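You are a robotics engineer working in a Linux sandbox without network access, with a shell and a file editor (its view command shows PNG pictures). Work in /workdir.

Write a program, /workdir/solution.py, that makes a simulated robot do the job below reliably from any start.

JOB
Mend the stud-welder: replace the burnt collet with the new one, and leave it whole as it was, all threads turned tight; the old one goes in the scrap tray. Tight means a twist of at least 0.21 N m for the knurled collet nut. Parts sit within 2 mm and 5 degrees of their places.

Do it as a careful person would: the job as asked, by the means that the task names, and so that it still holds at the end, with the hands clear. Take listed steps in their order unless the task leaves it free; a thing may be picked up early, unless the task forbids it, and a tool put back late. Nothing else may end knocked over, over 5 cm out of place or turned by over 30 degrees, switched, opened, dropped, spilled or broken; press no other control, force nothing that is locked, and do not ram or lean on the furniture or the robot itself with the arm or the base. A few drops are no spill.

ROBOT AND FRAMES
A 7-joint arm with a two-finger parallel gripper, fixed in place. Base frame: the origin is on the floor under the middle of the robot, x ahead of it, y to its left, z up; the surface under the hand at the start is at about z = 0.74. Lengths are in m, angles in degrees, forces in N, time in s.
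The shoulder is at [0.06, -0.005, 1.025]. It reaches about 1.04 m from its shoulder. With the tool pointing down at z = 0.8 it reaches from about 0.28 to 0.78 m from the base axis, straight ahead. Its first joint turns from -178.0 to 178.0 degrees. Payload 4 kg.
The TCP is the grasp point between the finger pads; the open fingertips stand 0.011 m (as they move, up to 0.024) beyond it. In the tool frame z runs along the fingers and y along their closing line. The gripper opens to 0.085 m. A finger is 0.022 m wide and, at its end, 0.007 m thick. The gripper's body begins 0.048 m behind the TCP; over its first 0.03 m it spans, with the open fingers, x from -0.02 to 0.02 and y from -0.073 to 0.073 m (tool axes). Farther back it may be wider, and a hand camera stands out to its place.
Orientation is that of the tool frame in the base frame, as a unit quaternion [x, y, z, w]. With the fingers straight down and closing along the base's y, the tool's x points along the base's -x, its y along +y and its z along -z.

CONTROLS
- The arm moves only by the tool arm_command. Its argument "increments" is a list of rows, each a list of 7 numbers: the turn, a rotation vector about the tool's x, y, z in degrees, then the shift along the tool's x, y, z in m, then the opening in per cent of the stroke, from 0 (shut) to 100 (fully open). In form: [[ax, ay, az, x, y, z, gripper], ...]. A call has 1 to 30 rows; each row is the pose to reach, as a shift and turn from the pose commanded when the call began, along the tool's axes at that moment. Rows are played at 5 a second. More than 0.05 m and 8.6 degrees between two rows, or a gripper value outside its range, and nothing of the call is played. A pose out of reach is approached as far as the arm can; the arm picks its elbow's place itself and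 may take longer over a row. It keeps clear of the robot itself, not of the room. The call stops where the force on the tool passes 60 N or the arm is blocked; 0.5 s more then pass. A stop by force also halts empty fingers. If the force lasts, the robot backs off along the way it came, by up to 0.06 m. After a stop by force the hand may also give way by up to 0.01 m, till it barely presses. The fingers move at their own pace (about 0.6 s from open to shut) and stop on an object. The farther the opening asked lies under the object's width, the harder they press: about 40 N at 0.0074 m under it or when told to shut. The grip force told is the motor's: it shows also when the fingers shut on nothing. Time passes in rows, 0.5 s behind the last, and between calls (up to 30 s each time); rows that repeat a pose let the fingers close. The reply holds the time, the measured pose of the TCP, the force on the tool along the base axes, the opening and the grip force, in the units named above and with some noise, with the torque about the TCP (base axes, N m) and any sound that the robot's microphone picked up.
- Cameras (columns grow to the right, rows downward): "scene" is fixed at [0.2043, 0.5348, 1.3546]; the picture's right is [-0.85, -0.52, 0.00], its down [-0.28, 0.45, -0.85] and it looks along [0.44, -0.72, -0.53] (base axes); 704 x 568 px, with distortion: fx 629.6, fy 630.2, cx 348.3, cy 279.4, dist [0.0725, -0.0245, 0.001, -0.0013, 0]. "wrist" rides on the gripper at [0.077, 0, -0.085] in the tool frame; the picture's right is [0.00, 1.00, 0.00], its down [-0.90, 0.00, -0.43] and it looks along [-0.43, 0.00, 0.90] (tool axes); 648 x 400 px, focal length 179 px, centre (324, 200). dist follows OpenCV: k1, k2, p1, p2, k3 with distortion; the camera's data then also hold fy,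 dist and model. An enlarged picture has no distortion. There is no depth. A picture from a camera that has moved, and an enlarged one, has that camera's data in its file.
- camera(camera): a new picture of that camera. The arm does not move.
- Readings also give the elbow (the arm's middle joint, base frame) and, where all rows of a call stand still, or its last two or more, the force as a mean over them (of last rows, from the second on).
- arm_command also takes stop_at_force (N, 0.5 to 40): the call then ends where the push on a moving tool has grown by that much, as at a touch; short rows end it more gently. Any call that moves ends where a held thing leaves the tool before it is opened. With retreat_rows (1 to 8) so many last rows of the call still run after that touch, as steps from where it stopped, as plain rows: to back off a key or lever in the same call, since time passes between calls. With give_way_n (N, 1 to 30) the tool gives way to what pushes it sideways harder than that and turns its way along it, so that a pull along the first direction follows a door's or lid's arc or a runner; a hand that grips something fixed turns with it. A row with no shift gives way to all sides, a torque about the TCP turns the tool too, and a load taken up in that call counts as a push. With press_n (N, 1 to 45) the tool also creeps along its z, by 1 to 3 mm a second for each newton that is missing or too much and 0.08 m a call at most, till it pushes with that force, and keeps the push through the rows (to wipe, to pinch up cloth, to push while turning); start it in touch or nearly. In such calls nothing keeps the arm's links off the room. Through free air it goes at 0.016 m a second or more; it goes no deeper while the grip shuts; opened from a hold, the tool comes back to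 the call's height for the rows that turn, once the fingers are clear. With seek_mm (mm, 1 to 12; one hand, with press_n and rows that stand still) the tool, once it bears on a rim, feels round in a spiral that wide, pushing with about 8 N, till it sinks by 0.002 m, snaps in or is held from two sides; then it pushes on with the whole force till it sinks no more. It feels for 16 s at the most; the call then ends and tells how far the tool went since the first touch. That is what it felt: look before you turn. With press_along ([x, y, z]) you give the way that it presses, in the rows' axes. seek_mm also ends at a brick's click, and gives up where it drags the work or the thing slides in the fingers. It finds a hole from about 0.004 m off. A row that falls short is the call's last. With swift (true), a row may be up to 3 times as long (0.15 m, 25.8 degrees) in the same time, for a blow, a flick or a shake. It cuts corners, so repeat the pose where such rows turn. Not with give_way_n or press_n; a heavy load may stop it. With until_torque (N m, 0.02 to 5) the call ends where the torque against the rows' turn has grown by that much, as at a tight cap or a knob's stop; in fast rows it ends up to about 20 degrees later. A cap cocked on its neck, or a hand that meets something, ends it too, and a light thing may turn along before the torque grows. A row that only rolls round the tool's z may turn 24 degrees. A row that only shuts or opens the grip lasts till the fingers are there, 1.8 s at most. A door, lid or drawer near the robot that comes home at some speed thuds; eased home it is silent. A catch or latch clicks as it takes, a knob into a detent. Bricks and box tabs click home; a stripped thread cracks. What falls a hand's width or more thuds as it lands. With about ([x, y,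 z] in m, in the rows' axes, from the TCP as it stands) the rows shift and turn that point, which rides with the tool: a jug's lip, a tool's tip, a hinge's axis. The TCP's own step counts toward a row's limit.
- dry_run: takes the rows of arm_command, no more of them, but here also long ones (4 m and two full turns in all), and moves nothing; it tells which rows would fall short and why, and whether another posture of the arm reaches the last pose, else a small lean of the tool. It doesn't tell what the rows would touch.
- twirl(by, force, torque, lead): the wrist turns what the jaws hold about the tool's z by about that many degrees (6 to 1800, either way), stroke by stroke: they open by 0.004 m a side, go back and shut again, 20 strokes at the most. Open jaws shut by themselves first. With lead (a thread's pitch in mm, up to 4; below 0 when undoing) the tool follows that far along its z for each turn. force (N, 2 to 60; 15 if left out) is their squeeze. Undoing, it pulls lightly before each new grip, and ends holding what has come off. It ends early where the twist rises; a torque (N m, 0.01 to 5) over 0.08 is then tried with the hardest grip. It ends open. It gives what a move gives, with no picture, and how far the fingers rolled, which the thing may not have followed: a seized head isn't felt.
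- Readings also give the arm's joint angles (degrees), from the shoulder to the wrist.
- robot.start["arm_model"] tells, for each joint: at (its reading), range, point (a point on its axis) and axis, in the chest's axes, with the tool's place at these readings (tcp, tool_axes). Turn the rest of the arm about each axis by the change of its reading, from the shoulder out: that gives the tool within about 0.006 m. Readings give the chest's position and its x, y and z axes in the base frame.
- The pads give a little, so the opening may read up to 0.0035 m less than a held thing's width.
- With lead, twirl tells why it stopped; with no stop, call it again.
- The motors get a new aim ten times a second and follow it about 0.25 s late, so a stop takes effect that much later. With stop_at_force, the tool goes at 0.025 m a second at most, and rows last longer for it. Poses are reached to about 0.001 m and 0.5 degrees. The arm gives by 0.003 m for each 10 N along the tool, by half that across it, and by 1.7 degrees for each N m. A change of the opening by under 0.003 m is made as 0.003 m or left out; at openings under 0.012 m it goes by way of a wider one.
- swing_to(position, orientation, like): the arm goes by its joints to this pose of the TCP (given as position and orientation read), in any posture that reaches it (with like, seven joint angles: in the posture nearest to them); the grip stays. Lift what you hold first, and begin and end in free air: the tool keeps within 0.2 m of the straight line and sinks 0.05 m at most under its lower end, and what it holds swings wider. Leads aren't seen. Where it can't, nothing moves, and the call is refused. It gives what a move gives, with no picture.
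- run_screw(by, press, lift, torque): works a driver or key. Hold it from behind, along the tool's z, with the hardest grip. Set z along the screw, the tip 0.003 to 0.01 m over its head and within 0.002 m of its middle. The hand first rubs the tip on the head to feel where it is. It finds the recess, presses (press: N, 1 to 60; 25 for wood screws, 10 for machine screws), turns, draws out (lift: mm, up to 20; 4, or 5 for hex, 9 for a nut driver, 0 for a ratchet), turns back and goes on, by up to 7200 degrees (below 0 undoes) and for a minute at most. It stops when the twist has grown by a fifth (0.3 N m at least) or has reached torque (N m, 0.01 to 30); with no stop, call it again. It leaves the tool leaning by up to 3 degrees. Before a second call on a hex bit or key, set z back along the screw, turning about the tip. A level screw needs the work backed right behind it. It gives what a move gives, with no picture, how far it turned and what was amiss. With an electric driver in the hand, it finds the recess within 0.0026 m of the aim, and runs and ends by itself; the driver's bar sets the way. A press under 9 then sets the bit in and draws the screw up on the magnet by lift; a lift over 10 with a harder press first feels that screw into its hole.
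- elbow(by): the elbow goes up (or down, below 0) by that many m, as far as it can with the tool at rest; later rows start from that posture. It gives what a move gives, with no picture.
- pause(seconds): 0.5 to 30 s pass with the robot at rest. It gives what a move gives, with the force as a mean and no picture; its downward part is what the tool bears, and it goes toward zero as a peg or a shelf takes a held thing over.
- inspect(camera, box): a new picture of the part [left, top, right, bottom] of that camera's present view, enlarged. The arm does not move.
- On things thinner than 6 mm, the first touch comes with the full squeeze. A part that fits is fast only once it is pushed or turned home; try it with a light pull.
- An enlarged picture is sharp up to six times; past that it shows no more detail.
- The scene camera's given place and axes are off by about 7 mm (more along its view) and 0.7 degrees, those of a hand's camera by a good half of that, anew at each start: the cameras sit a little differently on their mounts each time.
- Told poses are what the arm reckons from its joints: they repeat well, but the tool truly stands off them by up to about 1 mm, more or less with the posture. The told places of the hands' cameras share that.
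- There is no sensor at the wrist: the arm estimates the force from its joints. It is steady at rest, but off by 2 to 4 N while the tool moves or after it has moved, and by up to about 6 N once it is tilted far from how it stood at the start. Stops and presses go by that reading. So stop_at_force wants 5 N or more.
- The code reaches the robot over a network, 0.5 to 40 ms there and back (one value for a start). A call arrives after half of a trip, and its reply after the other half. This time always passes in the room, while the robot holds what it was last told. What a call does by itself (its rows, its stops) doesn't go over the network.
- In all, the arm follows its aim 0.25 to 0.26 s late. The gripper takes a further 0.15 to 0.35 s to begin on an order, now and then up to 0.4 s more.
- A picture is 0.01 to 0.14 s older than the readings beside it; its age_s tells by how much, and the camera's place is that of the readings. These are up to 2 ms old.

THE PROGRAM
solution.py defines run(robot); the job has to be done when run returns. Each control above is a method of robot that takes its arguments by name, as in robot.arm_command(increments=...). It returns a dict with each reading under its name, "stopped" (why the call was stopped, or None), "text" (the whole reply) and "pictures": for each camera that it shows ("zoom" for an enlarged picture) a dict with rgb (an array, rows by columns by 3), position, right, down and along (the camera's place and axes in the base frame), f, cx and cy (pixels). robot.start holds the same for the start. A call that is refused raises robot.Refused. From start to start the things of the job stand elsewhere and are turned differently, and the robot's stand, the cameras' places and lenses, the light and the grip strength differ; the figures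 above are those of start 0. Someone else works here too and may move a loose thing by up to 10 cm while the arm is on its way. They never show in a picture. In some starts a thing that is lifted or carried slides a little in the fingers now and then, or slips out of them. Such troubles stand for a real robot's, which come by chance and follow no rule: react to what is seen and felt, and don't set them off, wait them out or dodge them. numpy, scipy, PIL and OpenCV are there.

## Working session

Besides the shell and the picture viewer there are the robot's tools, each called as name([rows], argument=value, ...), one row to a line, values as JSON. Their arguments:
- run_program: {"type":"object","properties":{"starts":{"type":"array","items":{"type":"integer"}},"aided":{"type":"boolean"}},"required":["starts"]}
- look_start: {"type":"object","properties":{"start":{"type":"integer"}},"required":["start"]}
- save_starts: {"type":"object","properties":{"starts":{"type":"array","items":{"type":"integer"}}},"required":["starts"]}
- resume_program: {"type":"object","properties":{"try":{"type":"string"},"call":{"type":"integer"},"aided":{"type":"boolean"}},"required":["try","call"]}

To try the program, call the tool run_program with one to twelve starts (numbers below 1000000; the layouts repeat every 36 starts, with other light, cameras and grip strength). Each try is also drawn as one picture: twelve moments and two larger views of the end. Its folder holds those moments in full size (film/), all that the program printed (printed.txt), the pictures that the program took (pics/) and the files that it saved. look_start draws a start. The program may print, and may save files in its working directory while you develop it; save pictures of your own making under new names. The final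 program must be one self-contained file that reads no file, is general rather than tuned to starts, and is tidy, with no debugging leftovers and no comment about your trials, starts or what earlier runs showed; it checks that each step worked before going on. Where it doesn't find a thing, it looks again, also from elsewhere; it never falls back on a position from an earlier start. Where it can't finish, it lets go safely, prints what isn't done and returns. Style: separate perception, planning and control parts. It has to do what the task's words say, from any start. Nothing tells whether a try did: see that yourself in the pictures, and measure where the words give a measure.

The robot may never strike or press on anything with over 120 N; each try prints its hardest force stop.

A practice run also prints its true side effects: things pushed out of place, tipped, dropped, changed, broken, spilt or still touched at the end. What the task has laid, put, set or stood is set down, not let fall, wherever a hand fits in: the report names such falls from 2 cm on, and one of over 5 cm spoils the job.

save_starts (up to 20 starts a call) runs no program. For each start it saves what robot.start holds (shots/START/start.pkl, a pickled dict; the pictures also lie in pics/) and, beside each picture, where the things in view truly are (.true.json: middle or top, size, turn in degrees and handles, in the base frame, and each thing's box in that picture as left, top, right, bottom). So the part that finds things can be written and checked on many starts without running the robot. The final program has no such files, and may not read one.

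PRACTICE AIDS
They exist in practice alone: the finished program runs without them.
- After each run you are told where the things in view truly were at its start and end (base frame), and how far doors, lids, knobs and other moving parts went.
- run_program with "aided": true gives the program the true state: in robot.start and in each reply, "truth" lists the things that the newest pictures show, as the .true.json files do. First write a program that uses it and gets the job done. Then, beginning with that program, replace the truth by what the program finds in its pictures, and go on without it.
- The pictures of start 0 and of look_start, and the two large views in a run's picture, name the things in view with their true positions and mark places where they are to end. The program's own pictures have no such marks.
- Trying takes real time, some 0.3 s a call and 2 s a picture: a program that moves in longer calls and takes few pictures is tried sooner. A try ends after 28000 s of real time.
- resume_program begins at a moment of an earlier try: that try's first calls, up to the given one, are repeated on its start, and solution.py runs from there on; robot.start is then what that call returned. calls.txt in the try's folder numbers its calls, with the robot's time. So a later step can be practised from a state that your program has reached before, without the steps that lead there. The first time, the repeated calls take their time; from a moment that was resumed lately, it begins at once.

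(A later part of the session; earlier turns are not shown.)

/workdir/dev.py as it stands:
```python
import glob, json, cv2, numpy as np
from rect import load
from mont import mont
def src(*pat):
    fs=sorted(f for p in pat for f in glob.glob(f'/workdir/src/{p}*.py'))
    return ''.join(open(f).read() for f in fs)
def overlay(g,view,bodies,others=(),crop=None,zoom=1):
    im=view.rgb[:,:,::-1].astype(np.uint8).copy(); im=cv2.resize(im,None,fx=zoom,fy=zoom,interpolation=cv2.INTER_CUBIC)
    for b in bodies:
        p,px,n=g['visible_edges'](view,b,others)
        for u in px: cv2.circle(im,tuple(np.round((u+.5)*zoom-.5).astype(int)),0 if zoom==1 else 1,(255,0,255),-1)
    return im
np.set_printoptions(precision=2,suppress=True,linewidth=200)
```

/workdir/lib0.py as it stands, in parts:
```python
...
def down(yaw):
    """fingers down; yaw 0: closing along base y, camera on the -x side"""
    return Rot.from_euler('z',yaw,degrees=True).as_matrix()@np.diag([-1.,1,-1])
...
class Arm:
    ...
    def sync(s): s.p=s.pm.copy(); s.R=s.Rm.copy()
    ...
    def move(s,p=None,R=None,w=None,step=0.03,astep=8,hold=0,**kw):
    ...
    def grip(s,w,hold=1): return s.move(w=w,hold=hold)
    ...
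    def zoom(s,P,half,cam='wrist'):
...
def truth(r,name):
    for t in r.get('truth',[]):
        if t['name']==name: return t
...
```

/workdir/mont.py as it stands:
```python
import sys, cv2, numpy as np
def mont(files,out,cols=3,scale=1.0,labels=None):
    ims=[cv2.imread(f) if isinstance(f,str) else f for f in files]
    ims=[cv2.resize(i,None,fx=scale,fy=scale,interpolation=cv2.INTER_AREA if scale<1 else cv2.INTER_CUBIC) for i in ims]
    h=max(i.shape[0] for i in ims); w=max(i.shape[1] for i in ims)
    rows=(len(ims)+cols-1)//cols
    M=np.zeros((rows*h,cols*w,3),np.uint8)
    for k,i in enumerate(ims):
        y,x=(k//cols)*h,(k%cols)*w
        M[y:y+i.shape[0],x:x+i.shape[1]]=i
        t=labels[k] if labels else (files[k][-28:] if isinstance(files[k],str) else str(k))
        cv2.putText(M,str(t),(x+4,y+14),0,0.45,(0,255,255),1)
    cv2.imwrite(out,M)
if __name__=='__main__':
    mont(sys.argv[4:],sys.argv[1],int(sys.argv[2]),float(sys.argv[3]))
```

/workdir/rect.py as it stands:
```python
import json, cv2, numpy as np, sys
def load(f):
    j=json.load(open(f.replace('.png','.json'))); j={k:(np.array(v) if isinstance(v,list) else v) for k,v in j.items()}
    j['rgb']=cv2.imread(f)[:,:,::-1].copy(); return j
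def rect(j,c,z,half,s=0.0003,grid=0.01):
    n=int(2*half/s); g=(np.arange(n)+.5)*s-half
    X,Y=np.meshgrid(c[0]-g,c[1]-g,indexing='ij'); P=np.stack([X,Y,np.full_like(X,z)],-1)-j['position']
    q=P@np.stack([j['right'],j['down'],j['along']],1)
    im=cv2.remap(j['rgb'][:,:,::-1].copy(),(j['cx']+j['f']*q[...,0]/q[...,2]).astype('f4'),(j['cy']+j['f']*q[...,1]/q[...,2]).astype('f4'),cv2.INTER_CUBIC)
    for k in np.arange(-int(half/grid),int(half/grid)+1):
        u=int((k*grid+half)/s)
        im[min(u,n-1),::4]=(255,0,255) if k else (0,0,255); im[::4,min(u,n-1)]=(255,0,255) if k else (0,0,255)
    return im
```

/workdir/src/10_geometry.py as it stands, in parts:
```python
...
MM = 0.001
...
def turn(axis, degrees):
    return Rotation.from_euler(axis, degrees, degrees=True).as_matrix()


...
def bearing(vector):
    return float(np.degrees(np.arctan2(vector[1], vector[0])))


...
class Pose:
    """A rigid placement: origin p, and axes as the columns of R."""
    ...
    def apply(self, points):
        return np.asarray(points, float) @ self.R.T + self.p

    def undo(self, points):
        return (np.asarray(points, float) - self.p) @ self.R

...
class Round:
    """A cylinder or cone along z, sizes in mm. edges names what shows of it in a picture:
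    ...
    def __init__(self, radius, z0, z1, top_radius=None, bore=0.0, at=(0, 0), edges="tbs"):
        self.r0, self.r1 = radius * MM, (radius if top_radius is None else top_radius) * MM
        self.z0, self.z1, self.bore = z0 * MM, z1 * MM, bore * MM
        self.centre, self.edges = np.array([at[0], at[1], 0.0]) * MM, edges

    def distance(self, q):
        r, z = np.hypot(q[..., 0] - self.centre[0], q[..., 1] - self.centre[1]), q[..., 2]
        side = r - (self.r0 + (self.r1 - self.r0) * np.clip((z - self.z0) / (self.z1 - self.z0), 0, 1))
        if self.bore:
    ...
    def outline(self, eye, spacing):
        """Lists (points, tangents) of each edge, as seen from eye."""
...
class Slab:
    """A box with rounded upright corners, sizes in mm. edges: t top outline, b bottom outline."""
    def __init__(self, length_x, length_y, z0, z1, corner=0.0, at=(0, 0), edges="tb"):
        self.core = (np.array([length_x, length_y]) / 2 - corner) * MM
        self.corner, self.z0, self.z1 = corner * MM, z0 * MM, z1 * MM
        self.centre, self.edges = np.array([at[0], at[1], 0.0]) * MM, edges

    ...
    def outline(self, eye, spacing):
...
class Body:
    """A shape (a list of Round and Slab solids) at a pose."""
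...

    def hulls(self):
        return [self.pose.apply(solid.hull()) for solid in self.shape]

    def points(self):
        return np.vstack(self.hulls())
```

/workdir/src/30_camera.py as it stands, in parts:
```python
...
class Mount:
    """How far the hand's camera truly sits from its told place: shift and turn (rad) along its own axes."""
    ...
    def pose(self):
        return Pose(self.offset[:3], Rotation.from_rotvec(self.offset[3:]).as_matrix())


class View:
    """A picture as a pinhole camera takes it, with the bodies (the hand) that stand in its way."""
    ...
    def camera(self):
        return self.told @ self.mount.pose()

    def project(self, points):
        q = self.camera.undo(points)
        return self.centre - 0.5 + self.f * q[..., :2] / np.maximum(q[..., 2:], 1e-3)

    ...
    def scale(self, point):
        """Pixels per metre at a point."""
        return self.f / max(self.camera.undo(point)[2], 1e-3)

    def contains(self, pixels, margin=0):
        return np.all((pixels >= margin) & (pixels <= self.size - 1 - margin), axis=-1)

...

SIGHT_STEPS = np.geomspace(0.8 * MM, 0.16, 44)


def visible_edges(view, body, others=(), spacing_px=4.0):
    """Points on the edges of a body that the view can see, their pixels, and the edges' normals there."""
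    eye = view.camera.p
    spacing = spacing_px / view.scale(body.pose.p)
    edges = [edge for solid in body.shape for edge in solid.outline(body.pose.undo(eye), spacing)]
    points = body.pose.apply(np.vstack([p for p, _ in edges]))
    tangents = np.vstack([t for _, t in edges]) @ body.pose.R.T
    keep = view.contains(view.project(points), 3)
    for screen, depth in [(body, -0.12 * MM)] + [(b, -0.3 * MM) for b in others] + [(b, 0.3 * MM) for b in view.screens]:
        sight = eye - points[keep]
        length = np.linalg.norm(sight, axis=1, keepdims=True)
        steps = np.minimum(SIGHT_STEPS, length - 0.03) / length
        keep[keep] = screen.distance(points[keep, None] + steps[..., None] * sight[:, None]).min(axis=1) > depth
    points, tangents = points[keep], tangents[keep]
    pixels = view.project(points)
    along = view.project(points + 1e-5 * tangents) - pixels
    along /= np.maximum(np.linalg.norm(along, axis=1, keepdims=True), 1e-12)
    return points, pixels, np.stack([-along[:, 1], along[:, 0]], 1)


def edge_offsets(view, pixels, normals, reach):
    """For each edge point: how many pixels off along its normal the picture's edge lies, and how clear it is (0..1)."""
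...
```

View /workdir/v/a.png

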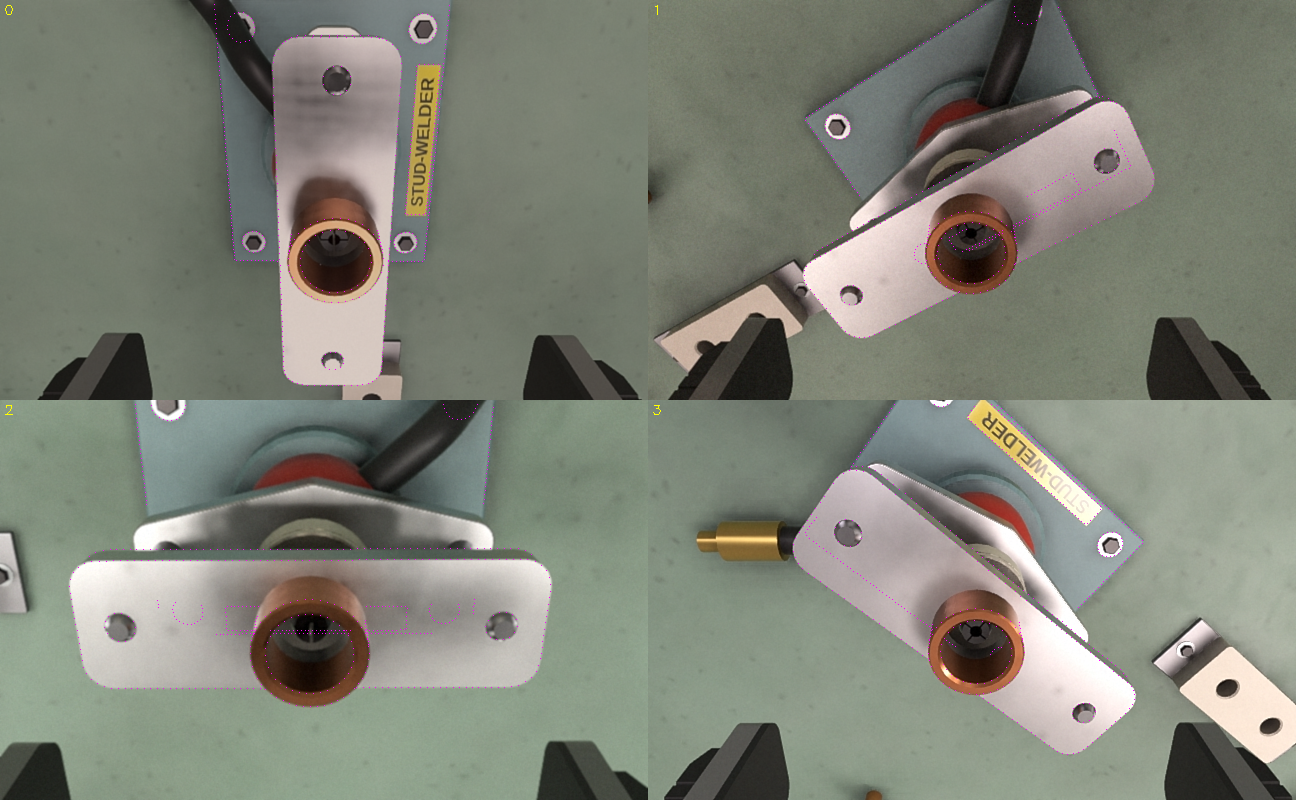

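```bash
cd /workdir; python3 - <<'E'
s=open('src/10_geometry.py').read()
s=s.replace('''        self.centre, self.edges = np.array([at[0], at[1], 0.0]) * MM, edges

    def distance(self, q):
        r, z''','''        self.centre, self.edges = np.array([at[0], at[1], 0.0]) * MM, edges
        self.half = np.full(2, max(self.r0, self.r1))

    def distance(self, q):
        r, z''')
s=s.replace('''        self.core = (np.array([length_x, length_y]) / 2 - corner) * MM
''','''        self.half = np.array([length_x, length_y]) / 2 * MM
        self.core = self.half - corner * MM
''')
s=s.replace('''    def hulls(self):''','''    def hides(self, points, eye, depth):
        """Which of the points' lines of sight to the eye pass through the body by more than depth."""
        start = self.pose.undo(points)
        sight = self.pose.undo(eye) - start
        sight[np.abs(sight) < 1e-9] = 1e-9
        hidden = np.zeros(len(start), bool)
        for solid in self.shape:
            low = (np.append(solid.centre[:2] - solid.half, solid.z0) - start) / sight
            high = (np.append(solid.centre[:2] + solid.half, solid.z1) - start) / sight
            enter, leave = np.maximum(np.minimum(low, high).max(1), 0), np.minimum(np.maximum(low, high).min(1), 0.9)
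            hit = (enter < leave) & ~hidden
            if hit.any():
                steps = enter[hit, None] + (leave - enter)[hit, None] * np.linspace(0.02, 0.98, 20)
                hidden[hit] = solid.distance(start[hit, None] + steps[..., None] * sight[hit, None]).min(1) < -depth
        return hidden

    def hulls(self):''')
open('src/10_geometry.py','w').write(s)
s=open('src/30_camera.py').read()
i=s.index("    for screen, depth in"); j=s.index("    points, tangents = points[keep]")
s=s[:i]+'''    for screen in (body, *others, *view.screens):
        keep[keep] = ~screen.hides(points[keep], eye, 0.1 * MM)
'''+s[j:]
s=s.replace('''SIGHT_STEPS = np.geomspace(0.8 * MM, 0.16, 44)


''','')
open('src/30_camera.py','w').write(s)
E
cat > ba.py <<'E'
from dev import *
exec(src('00','10','30'))
def ba(params,sig,obs,its=(4,3,2,2,2),verbose=True):
    """obs: list of (view, fn(params)->(Body, others, mountoffset), keys)"""
    p0=dict(params); keys=[k for k in params if sig.get(k,0)>0]
    def allpts(v,fn,p,sp=None):
        b,oth,mo=fn(p); v.mount.offset=np.array(mo); eye=v.camera.p
        sp=sp or 4/v.scale(b.pose.p)
        ed=[e for s in b.shape for e in s.outline(b.pose.undo(eye),sp)]
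        return b.pose.apply(np.vstack([a for a,_ in ed])),np.vstack([t for _,t in ed])@b.pose.R.T,b,oth,sp
    for reach in its:
        A=[];bb=[];C=[]
        for v,fn in obs:
            P,T,b,oth,sp=allpts(v,fn,params); px=v.project(P); keep=v.contains(px,3)
            for s in (b,*oth,*v.screens): keep[keep]=~s.hides(P[keep],v.camera.p,1e-4)
            al=v.project(P+1e-5*T)-px; al/=np.linalg.norm(al,axis=1,keepdims=True); n=np.stack([-al[:,1],al[:,0]],1)
            o,c=edge_offsets(v,px[keep],n[keep],reach)
            class Spy(dict):
                used=set()
                def __getitem__(s,k): s.used.add(k); return dict.__getitem__(s,k)
            Spy.used=set(); fn(Spy(params)); J=np.zeros((keep.sum(),len(keys)))
            for i,k in enumerate(keys):
                if k not in Spy.used: continue
                for e in (1e-5,-1e-5):
                    q=dict(params); q[k]+=e; P2=allpts(v,fn,q,sp)[0]
                    if len(P2)==len(P): J[:,i]=np.sum((v.project(P2)-px)*n,1)[keep]/e; break
            allpts(v,fn,params); A.append(J); bb.append(o); C.append(c)
        A=np.vstack(A); bb=np.concatenate(bb); C=np.concatenate(C); x=np.zeros(len(keys))
        pr=np.array([sig[k]**-2. for k in keys]); st=np.array([params[k]-p0[k] for k in keys])
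        for _ in range(5):
            w=.25*C/(1+((bb-A@x)/(.3*reach))**2); x=np.linalg.solve(A.T@(A*w[:,None])+np.diag(pr),A.T@(w*bb)-pr*st)
        for k,d in zip(keys,x): params[k]+=d
    print('support',np.mean(C*np.exp(-.5*((bb-A@x)/1.2)**2)).round(2))
    return params
def show(p,keys): print({k:round(float(p[k]),2) for k in keys})
def mo(p,s): return [p[f'm{s}_{i}']*(MM if i<3 else np.pi/180) for i in range(6)]
E
cat > dims1.py <<'E'
from ba import *
import pickle
def shape(d):
    base=[Slab(d['bx'],d['by'],0,d['bz'],edges='t')]+[Round(d['wr'],5,d['wz'],at=(sx*d['wx'],sy*d['wy']),edges='t') for sx in(-1,1) for sy in (-1,1)]
    base+=[Slab(d['lx'],d['ly'],0,d['lz'],at=(d['lc'],0),edges='t'),Round(38,6,20,edges=''),Round(30,20,62,edges=''),Slab(36,126,62,72,edges='')]
    z=122.3
    foot=[Slab(d['fx'],d['fy'],z,z+d['fz'],corner=d['fc']),Round(d['sr'],z+d['fz'],z+d['sz'],bore=d['sb'],edges='tsh')]+[Round(d['hr'],z+5,z+d['fz']+.01,at=(0,s*d['hy']),edges='t') for s in(-1,1)]
    return base+foot
d={'bx': 119.39, 'by': 149.88, 'bz': 5, 'wr': 7.07, 'wz': 6.92, 'wx': 46.55, 'wy': 60.7, 'lx': 12.43, 'ly': 86.35, 'lc': -51.65,'lz':6, 'fx': 38.12, 'fy': 128.0, 'fz': 9.8, 'fc': 8.08, 'sr': 14.88, 'sb': 10.99, 'hr': 4.25, 'hy': 52.08,'sz':27}
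dk=list(d); sig={k:1 for k in d}; sig['fy']=0.02
cal=pickle.load(open('cal.pkl','rb')); obs=[]
for s,(m,p,R) in cal.items():
    for i in range(6): d[f'm{s}_{i}']=m[i]/(MM if i<3 else np.pi/180); sig[f'm{s}_{i}']=3
    fs=sorted(glob.glob(f'runs/017_start{s}/pics/*zoom.png'))[:6]
    if s==0: fs+=[f'runs/004_start0/pics/{k}_zoom.png' for k in ('002','004','009')]
    d[f'a{s}']=bearing(R[:,0]); sig[f'a{s}']=1
    for a,b in zip('xy',p): d[f'{a}{s}']=b*1000; sig[f'{a}{s}']=2
    for k,f in enumerate(fs):
        for a in 'xyz': d[f'{a}{s}_{k}']=0; sig[f'{a}{s}_{k}']=0.05
        obs.append((View(load(f),Mount()),lambda p,s=s,k=k:(Body(shape(p),Pose([(p[f'x{s}']+p[f'x{s}_{k}'])*MM,(p[f'y{s}']+p[f'y{s}_{k}'])*MM,.74+p[f'z{s}_{k}']*MM],turn('z',p[f'a{s}']))),[],mo(p,s))))
d=ba(d,sig,obs,(3,3,2,2,2,2)); show(d,dk)
for s in cal: show(d,[f'x{s}',f'y{s}',f'a{s}']+[f'm{s}_{i}' for i in range(6)]); print('   ',np.array([[d[f'{a}{s}_{k}'] for a in 'xyz'] for k in range(9 if s==0 else 6)]).ravel())
pickle.dump(d,open('cal2.pkl','wb'))
v,fn=obs[8]; b,o,m=fn(d); v.mount.offset=np.array(m); cv2.imwrite('v/a.png',overlay(globals(),v,[b],zoom=2))
E
time python3 dims1.py
```

```text
support 0.85
{'bx': 118.02, 'by': 148.32, 'bz': 6.09, 'wr': 7.02, 'wz': 8.45, 'wx': 45.97, 'wy': 59.97, 'lx': 12.27, 'ly': 85.3, 'lc': -50.95, 'lz': 7.49, 'fx': 38.21, 'fy': 128.0, 'fz': 8.38, 'fc': 8.2, 'sr': 14.89, 'sb': 10.85, 'hr': 4.25, 'hy': 51.98, 'sz': 25.61}
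{'x0': 589.45, 'y0': -229.42, 'a0': 0.06, 'm0_0': -2.92, 'm0_1': -0.16, 'm0_2': 5.59, 'm0_3': -0.4, 'm0_4': -0.03, 'm0_5': -0.34}
    [-0.    0.03  0.02  0.04  0.04  0.02 -0.05  0.01  0.02  0.07 -0.01 -0.03 -0.02 -0.02  0.01  0.    0.   -0.   -0.1  -0.02 -0.05  0.09 -0.    0.04 -0.02 -0.02 -0.09]
{'x3': 689.76, 'y3': -130.32, 'a3': -0.05, 'm3_0': 0.12, 'm3_1': 2.97, 'm3_2': -0.26, 'm3_3': -0.1, 'm3_4': 0.21, 'm3_5': 0.04}
    [-0.   -0.02 -0.01 -0.    0.    0.01 -0.01  0.02  0.01  0.01  0.02 -0.01  0.01 -0.01  0.01 -0.01 -0.   -0.01]
{'x5': 590.3, 'y5': -80.82, 'a5': 0.33, 'm5_0': 2.91, 'm5_1': -1.13, 'm5_2': 2.54, 'm5_3': -0.1, 'm5_4': 0.44, 'm5_5': -0.19}
    [ 0.01  0.03  0.01 -0.01 -0.05 -0.01  0.01  0.01 -0.02  0.03  0.01 -0.01  0.03  0.01 -0.   -0.06 -0.02  0.03]
{'x12': 255.38, 'y12': -580.32, 'a12': -44.8, 'm12_0': -1.21, 'm12_1': 3.01, 'm12_2': 6.52, 'm12_3': -0.25, 'm12_4': 0.07, 'm12_5': -0.12}
    [ 0.01 -0.02  0.01  0.01  0.01  0.01 -0.02  0.   -0.    0.01 -0.01 -0.01 -0.01  0.01 -0.    0.01  0.   -0.01]
{'x15': 640.19, 'y15': -280.23, 'a15': -0.29, 'm15_0': 3.89, 'm15_1': 3.05, 'm15_2': -0.76, 'm15_3': 0.5, 'm15_4': -0.03, 'm15_5': 0.4}
    [-0.07  0.01  0.    0.04  0.01  0.01  0.01  0.04  0.    0.05 -0.01 -0.02 -0.07 -0.02  0.01  0.03 -0.03 -0.02]
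real	0m11.634s
user	0m12.603s
sys	0m0.184s
```

View /workdir/v/a.png

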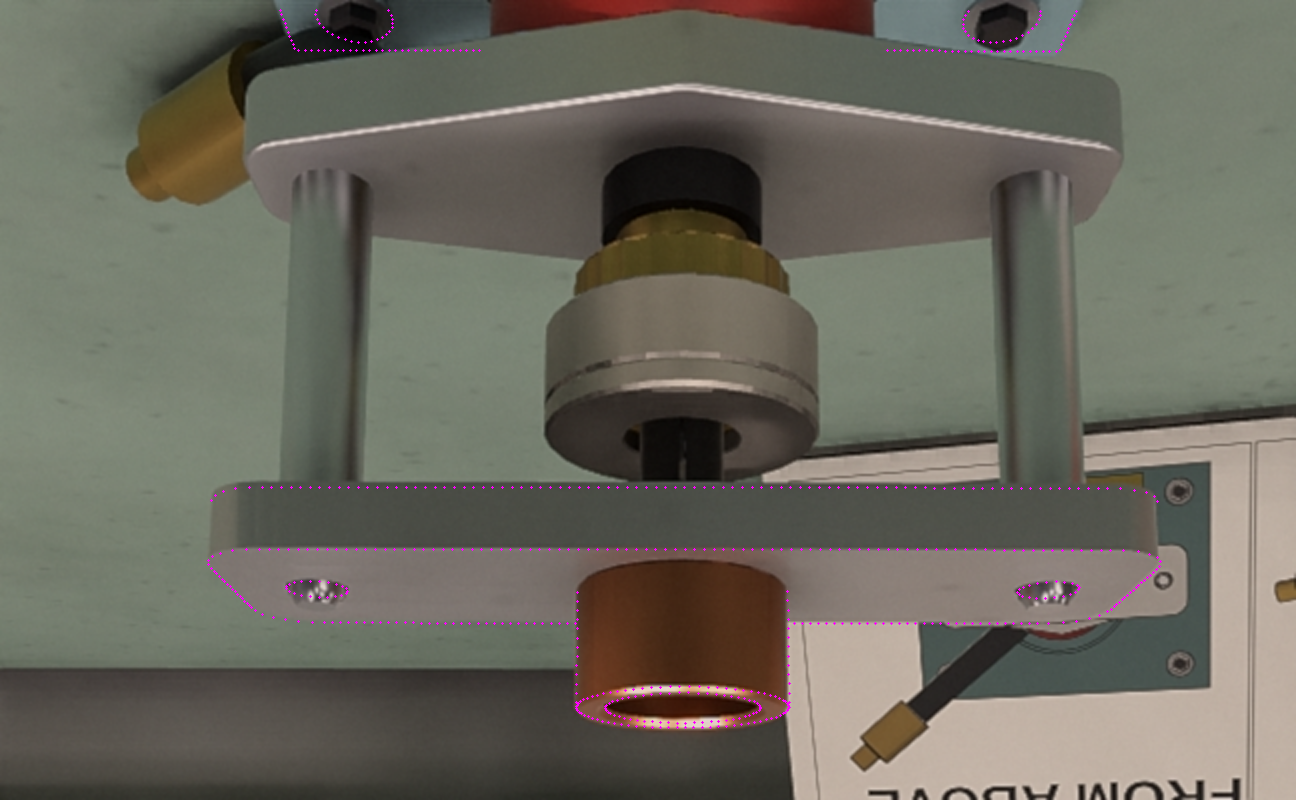

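```bash
cd /workdir; cat > e10.py <<'E'
Z=lambda z:np.array([0,0,z])
def run(robot):
    a=Arm(robot); W=np.array([0.5895,-0.2295,0]); R=down(90)
    def tr(name):
        r=robot.inspect(camera='wrist',box=[224,150,424,350]); t=truth(r,name); return t and (t['centre'],t['foot_top_z'])
    def st(tag): print(tag,round(a.pm[2],4),a.F[2],(a.r['stopped'] or '')[:40],a.r.get('heard'))
    def test(name,z,wo):
        a.move(W+Z(z),stop_at_force=8); a.grip(0,1); st('grip'); print(tr(name))
        a.move(W+Z(z+0.012),step=0.001,stop_at_force=5); st('pull'); print(tr(name))
        a.move(W+Z(z+0.03),step=0.002)
        a.move(W+Z(z-0.004),step=0.002,stop_at_force=7); st('touch'); print(tr(name))
        for f in (15,30):
            a.move(hold=6,press_n=f); a.sync(); a.R=R; st('press'); print(tr(name))
        a.move(W+Z(z+0.012),step=0.001,stop_at_force=40); st('up')
    a.move(W+Z(0.95),R,w=0.06)
    a.move(W+Z(0.95)+[0,0.032,0],w=0); a.move(a.p-Z(0.07),step=0.005,stop_at_force=6); st('touch foot top')
    a.move(W+Z(0.95)); a.grip(0.06)
    test('gun foot',0.885,0.06)
    a.move(W+Z(0.95)); P=np.array([0.45,-0.36,0]); a.move(P+Z(0.95)); a.move(P+Z(0.775)); a.move(P+Z(0.755),step=0.002,stop_at_force=6); st('park')
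    a.grip(0.06); a.move(P+Z(0.83),hold=1); a.zoom(P+Z(0.75),0.065); a.move(P+Z(0.93)); a.move(W+Z(0.93))
    test('white spatter guard',0.8575,0.06)
    a.move(W+Z(0.93)); P=np.array([0.45,-0.15,0]); a.move(P+Z(0.93)); a.move(P+Z(0.775)); a.move(P+Z(0.755),step=0.002,stop_at_force=6); st('park')
    a.grip(0.06); a.move(P+Z(0.80),hold=1); a.zoom(P+Z(0.75),0.03)
    a.move(P+[0,-0.05,0.80],w=0); a.move(a.p-Z(0.05),step=0.005,stop_at_force=6); st('touch bench')
E
cat lib0.py e10.py > solution.py
```

```text
(no output)
```

run_program(starts=[0], aided=true)

```text
start 0: the program ran to its end; ended at 78 s after 49 calls; force stops 0; side effects: none; picture: runs/018_start0/film.png
truly, at the start (base frame, m): new collet middle [0.56, -0.008, 0.771], turned 169.0 degrees; white spatter guard middle [0.59, -0.23, 0.841], turned -90.0 degrees; knurled collet nut middle [0.59, -0.23, 0.835], turned -90.0 degrees; gun foot middle [0.59, -0.23, 0.876], turned -90.0 degrees; scrap top [0.59, 0.16, 0.744], turned -90.0 degrees
truly, at the end (base frame, m): new collet middle [0.56, -0.008, 0.771], turned 169.0 degrees; white spatter guard middle [0.445, -0.146, 0.748], turned -104.0 degrees; knurled collet nut middle [0.59, -0.23, 0.835], turned -90.0 degrees; gun foot middle [0.45, -0.361, 0.754], turned -90.0 degrees; burnt collet middle [0.59, -0.23, 0.845], turned -90.0 degrees; scrap top [0.59, 0.16, 0.744], turned -90.0 degrees; scrap tray middle [0.59, 0.16, 0.752], turned -90.0 degrees
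touch foot top 0.8952 -1.0 stopped in row 13: the force on the tool None
grip 0.8846 -1.5  None
([0.59, -0.23, 0.876], [0.862, 0.889])
pull 0.8846 -1.4 stopped in row 4: the force on the tool  None
([0.59, -0.23, 0.876], [0.862, 0.889])
touch 0.8859 -0.2 stopped in row 17: the force on the tool None
([0.59, -0.23, 0.877], [0.863, 0.89])
press 0.8857 13.4  None
([0.59, -0.23, 0.877], [0.863, 0.89])
press 0.8845 28.4  snap
([0.59, -0.23, 0.876], [0.862, 0.889])
up 0.8845 10.6  None
park 0.7627 1.7 stopped in row 3: the force on the tool  None
grip 0.8566 -2.1  None
([0.59, -0.23, 0.841], [0.833, 0.85])
pull 0.8688 -2.5  None
([0.59, -0.23, 0.853], [0.845, 0.862])
touch 0.8571 -0.4 stopped in row 17: the force on the tool None
([0.59, -0.23, 0.841], [0.833, 0.849])
press 0.8569 14.8  None
([0.59, -0.23, 0.841], [0.833, 0.849])
press 0.842 22.1  None
([0.59, -0.23, 0.841], [0.833, 0.849])
up 0.8543 -2.0  None
park 0.7627 1.3 stopped in row 3: the force on the tool  None
touch bench 0.764 0.4 stopped in row 9: the force on the tool  None
```

```bash
cd /workdir; ls; ls src runs v | head -100; cat src/00_head.py src/10_geometry.py
```

```text
ba.py
cal.pkl
cal2.pkl
dev.py
dims1.py
e1.py
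e10.py
e2.py
e3.py
e4.py
e5.py
e6.py
e7.py
e8.py
e9.py
lib0.py
mont.py
pics
rect.py
runs
shots
solution.py
src
start0
v
runs:
002_start0
003_start7
004_start0
005_start0
006_start0
007_start0
008_start0
009_start0
010_start0
011_start0
012_start0
013_start9
014_start1
014_start2
014_start3
014_start4
014_start5
014_start6
015_start10
015_start11
015_start13
015_start14
015_start2
015_start6
015_start8
015_start9
016_start0
016_start12
016_start15
016_start3
016_start5
016_start7
017_start0
017_start12
017_start15
017_start3
017_start5
018_start0

src:
00_head.py
10_geometry.py
30_camera.py

v:
a.png
b.png
c.png
"""Mend a stud-welder: swap its burnt collet for the new one and put the head together again.

The head is a stack on one upright spindle: collet, knurled nut, spatter guard, and the gun foot on two pins.
Parts of this file: geometry, models of the things, perception, planning, control, the job.
Lengths are in m, angles in degrees, forces in N.
"""
from dataclasses import dataclass, replace

import cv2
import numpy as np
from scipy.spatial.transform import Rotation

# ======================================================================================================
# Geometry
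# ======================================================================================================

MM = 0.001
UP = np.array([0.0, 0.0, 1.0])


def turn(axis, degrees):
    return Rotation.from_euler(axis, degrees, degrees=True).as_matrix()


def wrap(degrees, period=360.0):
    return (degrees + period / 2) % period - period / 2


def bearing(vector):
    return float(np.degrees(np.arctan2(vector[1], vector[0])))


def at_height(point, z):
    return np.array([point[0], point[1], z], float)


def flat_distance(a, b):
    return float(np.hypot(a[0] - b[0], a[1] - b[1]))


class Pose:
    """A rigid placement: origin p, and axes as the columns of R."""

    def __init__(self, p, R=None):
        self.p = np.array(p, float)
        self.R = np.eye(3) if R is None else np.array(R, float)

    def __matmul__(self, other):
        return Pose(self.apply(other.p), self.R @ other.R)

    def apply(self, points):
        return np.asarray(points, float) @ self.R.T + self.p

    def undo(self, points):
        return (np.asarray(points, float) - self.p) @ self.R

    def inverse(self):
        return Pose(-self.p @ self.R, self.R.T)

    def shifted(self, by):
        return Pose(self.p + by, self.R)

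    @property
    def axis(self):
        return self.R[:, 2]

    @property
    def yaw(self):
        return bearing(self.R[:, 0])

    @property
    def lean(self):
        return float(np.degrees(np.arccos(np.clip(self.R[2, 2], -1, 1))))


class Round:
    """A cylinder or cone along z, sizes in mm. edges names what shows of it in a picture:
    t top rim, b bottom rim, s sides, h top of the bore, u underside of the bore."""

    def __init__(self, radius, z0, z1, top_radius=None, bore=0.0, at=(0, 0), edges="tbs"):
        self.r0, self.r1 = radius * MM, (radius if top_radius is None else top_radius) * MM
        self.z0, self.z1, self.bore = z0 * MM, z1 * MM, bore * MM
        self.centre, self.edges = np.array([at[0], at[1], 0.0]) * MM, edges
        self.half = np.full(2, max(self.r0, self.r1))

    def distance(self, q):
        r, z = np.hypot(q[..., 0] - self.centre[0], q[..., 1] - self.centre[1]), q[..., 2]
        side = r - (self.r0 + (self.r1 - self.r0) * np.clip((z - self.z0) / (self.z1 - self.z0), 0, 1))
        if self.bore:
            side = np.maximum(side, self.bore - r)
        return _extruded(side, np.maximum(self.z0 - z, z - self.z1))

    def _ring(self, radius, z, count):
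        a = (np.arange(count) + 0.5) * 2 * np.pi / count
        points = np.stack([radius * np.cos(a), radius * np.sin(a), np.full(count, z)], 1) + self.centre
        return points, np.stack([-np.sin(a), np.cos(a), np.zeros(count)], 1)

    def hull(self):
        return np.vstack([self._ring(self.r0, self.z0, 20)[0], self._ring(self.r1, self.z1, 20)[0]])

    def outline(self, eye, spacing):
        """Lists (points, tangents) of each edge, as seen from eye."""
        rings = {"t": (self.r1, self.z1), "b": (self.r0, self.z0), "h": (self.bore, self.z1), "u": (self.bore, self.z0)}
        found = [self._ring(r, z, max(12, int(2 * np.pi * r / spacing)))
                 for key, (r, z) in rings.items() if key in self.edges]
        e = eye - self.centre
        grazing = (self.r0 + (self.r1 - self.r0) * (e[2] - self.z0) / (self.z1 - self.z0)) / max(np.hypot(*e[:2]), 1e-9)
        if "s" in self.edges and abs(grazing) < 1:
            for sign in (-1, 1):
                a = np.arctan2(e[1], e[0]) + sign * np.arccos(grazing)
                out = np.array([np.cos(a), np.sin(a), 0.0])
                found.append(_segment(self.centre + self.r0 * out + self.z0 * UP,
                                      self.centre + self.r1 * out + self.z1 * UP, spacing))
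        return found


class Slab:
    """A box with rounded upright corners, sizes in mm. edges: t top outline, b bottom outline."""

    def __init__(self, length_x, length_y, z0, z1, corner=0.0, at=(0, 0), edges="tb"):
        self.half = np.array([length_x, length_y]) / 2 * MM
        self.core = self.half - corner * MM
        self.corner, self.z0, self.z1 = corner * MM, z0 * MM, z1 * MM
        self.centre, self.edges = np.array([at[0], at[1], 0.0]) * MM, edges

    def distance(self, q):
        side = _extruded(np.abs(q[..., 0] - self.centre[0]) - self.core[0],
                         np.abs(q[..., 1] - self.centre[1]) - self.core[1]) - self.corner
        return _extruded(side, np.maximum(self.z0 - q[..., 2], q[..., 2] - self.z1))

    def _polygon(self, z):
        points = []
        for quadrant, signs in enumerate([(1, 1), (-1, 1), (-1, -1), (1, -1)]):
            for a in (quadrant + np.linspace(0, 1, 7 if self.corner else 1)) * np.pi / 2:
                points.append([*(self.core * signs + self.corner * np.array([np.cos(a), np.sin(a)])), z])
        return np.array(points) + self.centre

    def hull(self):
        return np.vstack([self._polygon(self.z0), self._polygon(self.z1)])

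    def outline(self, eye, spacing):
        found = []
        for key, z in (("t", self.z1), ("b", self.z0)):
            if key in self.edges:
                polygon = self._polygon(z)
                pieces = [_segment(a, b, spacing) for a, b in zip(polygon, np.roll(polygon, -1, 0))]
                found.append((np.vstack([p for p, _ in pieces]), np.vstack([t for _, t in pieces])))
        return found


def _extruded(a, b):
    return np.hypot(np.maximum(a, 0), np.maximum(b, 0)) + np.minimum(np.maximum(a, b), 0)


def _segment(a, b, spacing):
    length = np.linalg.norm(b - a)
    count = max(1, int(length / spacing))
    return a + np.outer((np.arange(count) + 0.5) / count, b - a), np.tile((b - a) / length, (count, 1))


@dataclass
class Body:
    """A shape (a list of Round and Slab solids) at a pose."""
    shape: list
    pose: Pose

    def distance(self, points):
        q = self.pose.undo(points)
        return np.min([solid.distance(q) for solid in self.shape], axis=0)

    def hides(self, points, eye, depth):
        """Which of the points' lines of sight to the eye pass through the body by more than depth."""
        start = self.pose.undo(points)
        sight = self.pose.undo(eye) - start
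        sight[np.abs(sight) < 1e-9] = 1e-9
        hidden = np.zeros(len(start), bool)
        for solid in self.shape:
            low = (np.append(solid.centre[:2] - solid.half, solid.z0) - start) / sight
            high = (np.append(solid.centre[:2] + solid.half, solid.z1) - start) / sight
            enter, leave = np.maximum(np.minimum(low, high).max(1), 0), np.minimum(np.maximum(low, high).min(1), 0.9)
            hit = (enter < leave) & ~hidden
            if hit.any():
                steps = enter[hit, None] + (leave - enter)[hit, None] * np.linspace(0.02, 0.98, 20)
                hidden[hit] = solid.distance(start[hit, None] + steps[..., None] * sight[hit, None]).min(1) < -depth
        return hidden

    def hulls(self):
        return [self.pose.apply(solid.hull()) for solid in self.shape]

    def points(self):
        return np.vstack(self.hulls())
```

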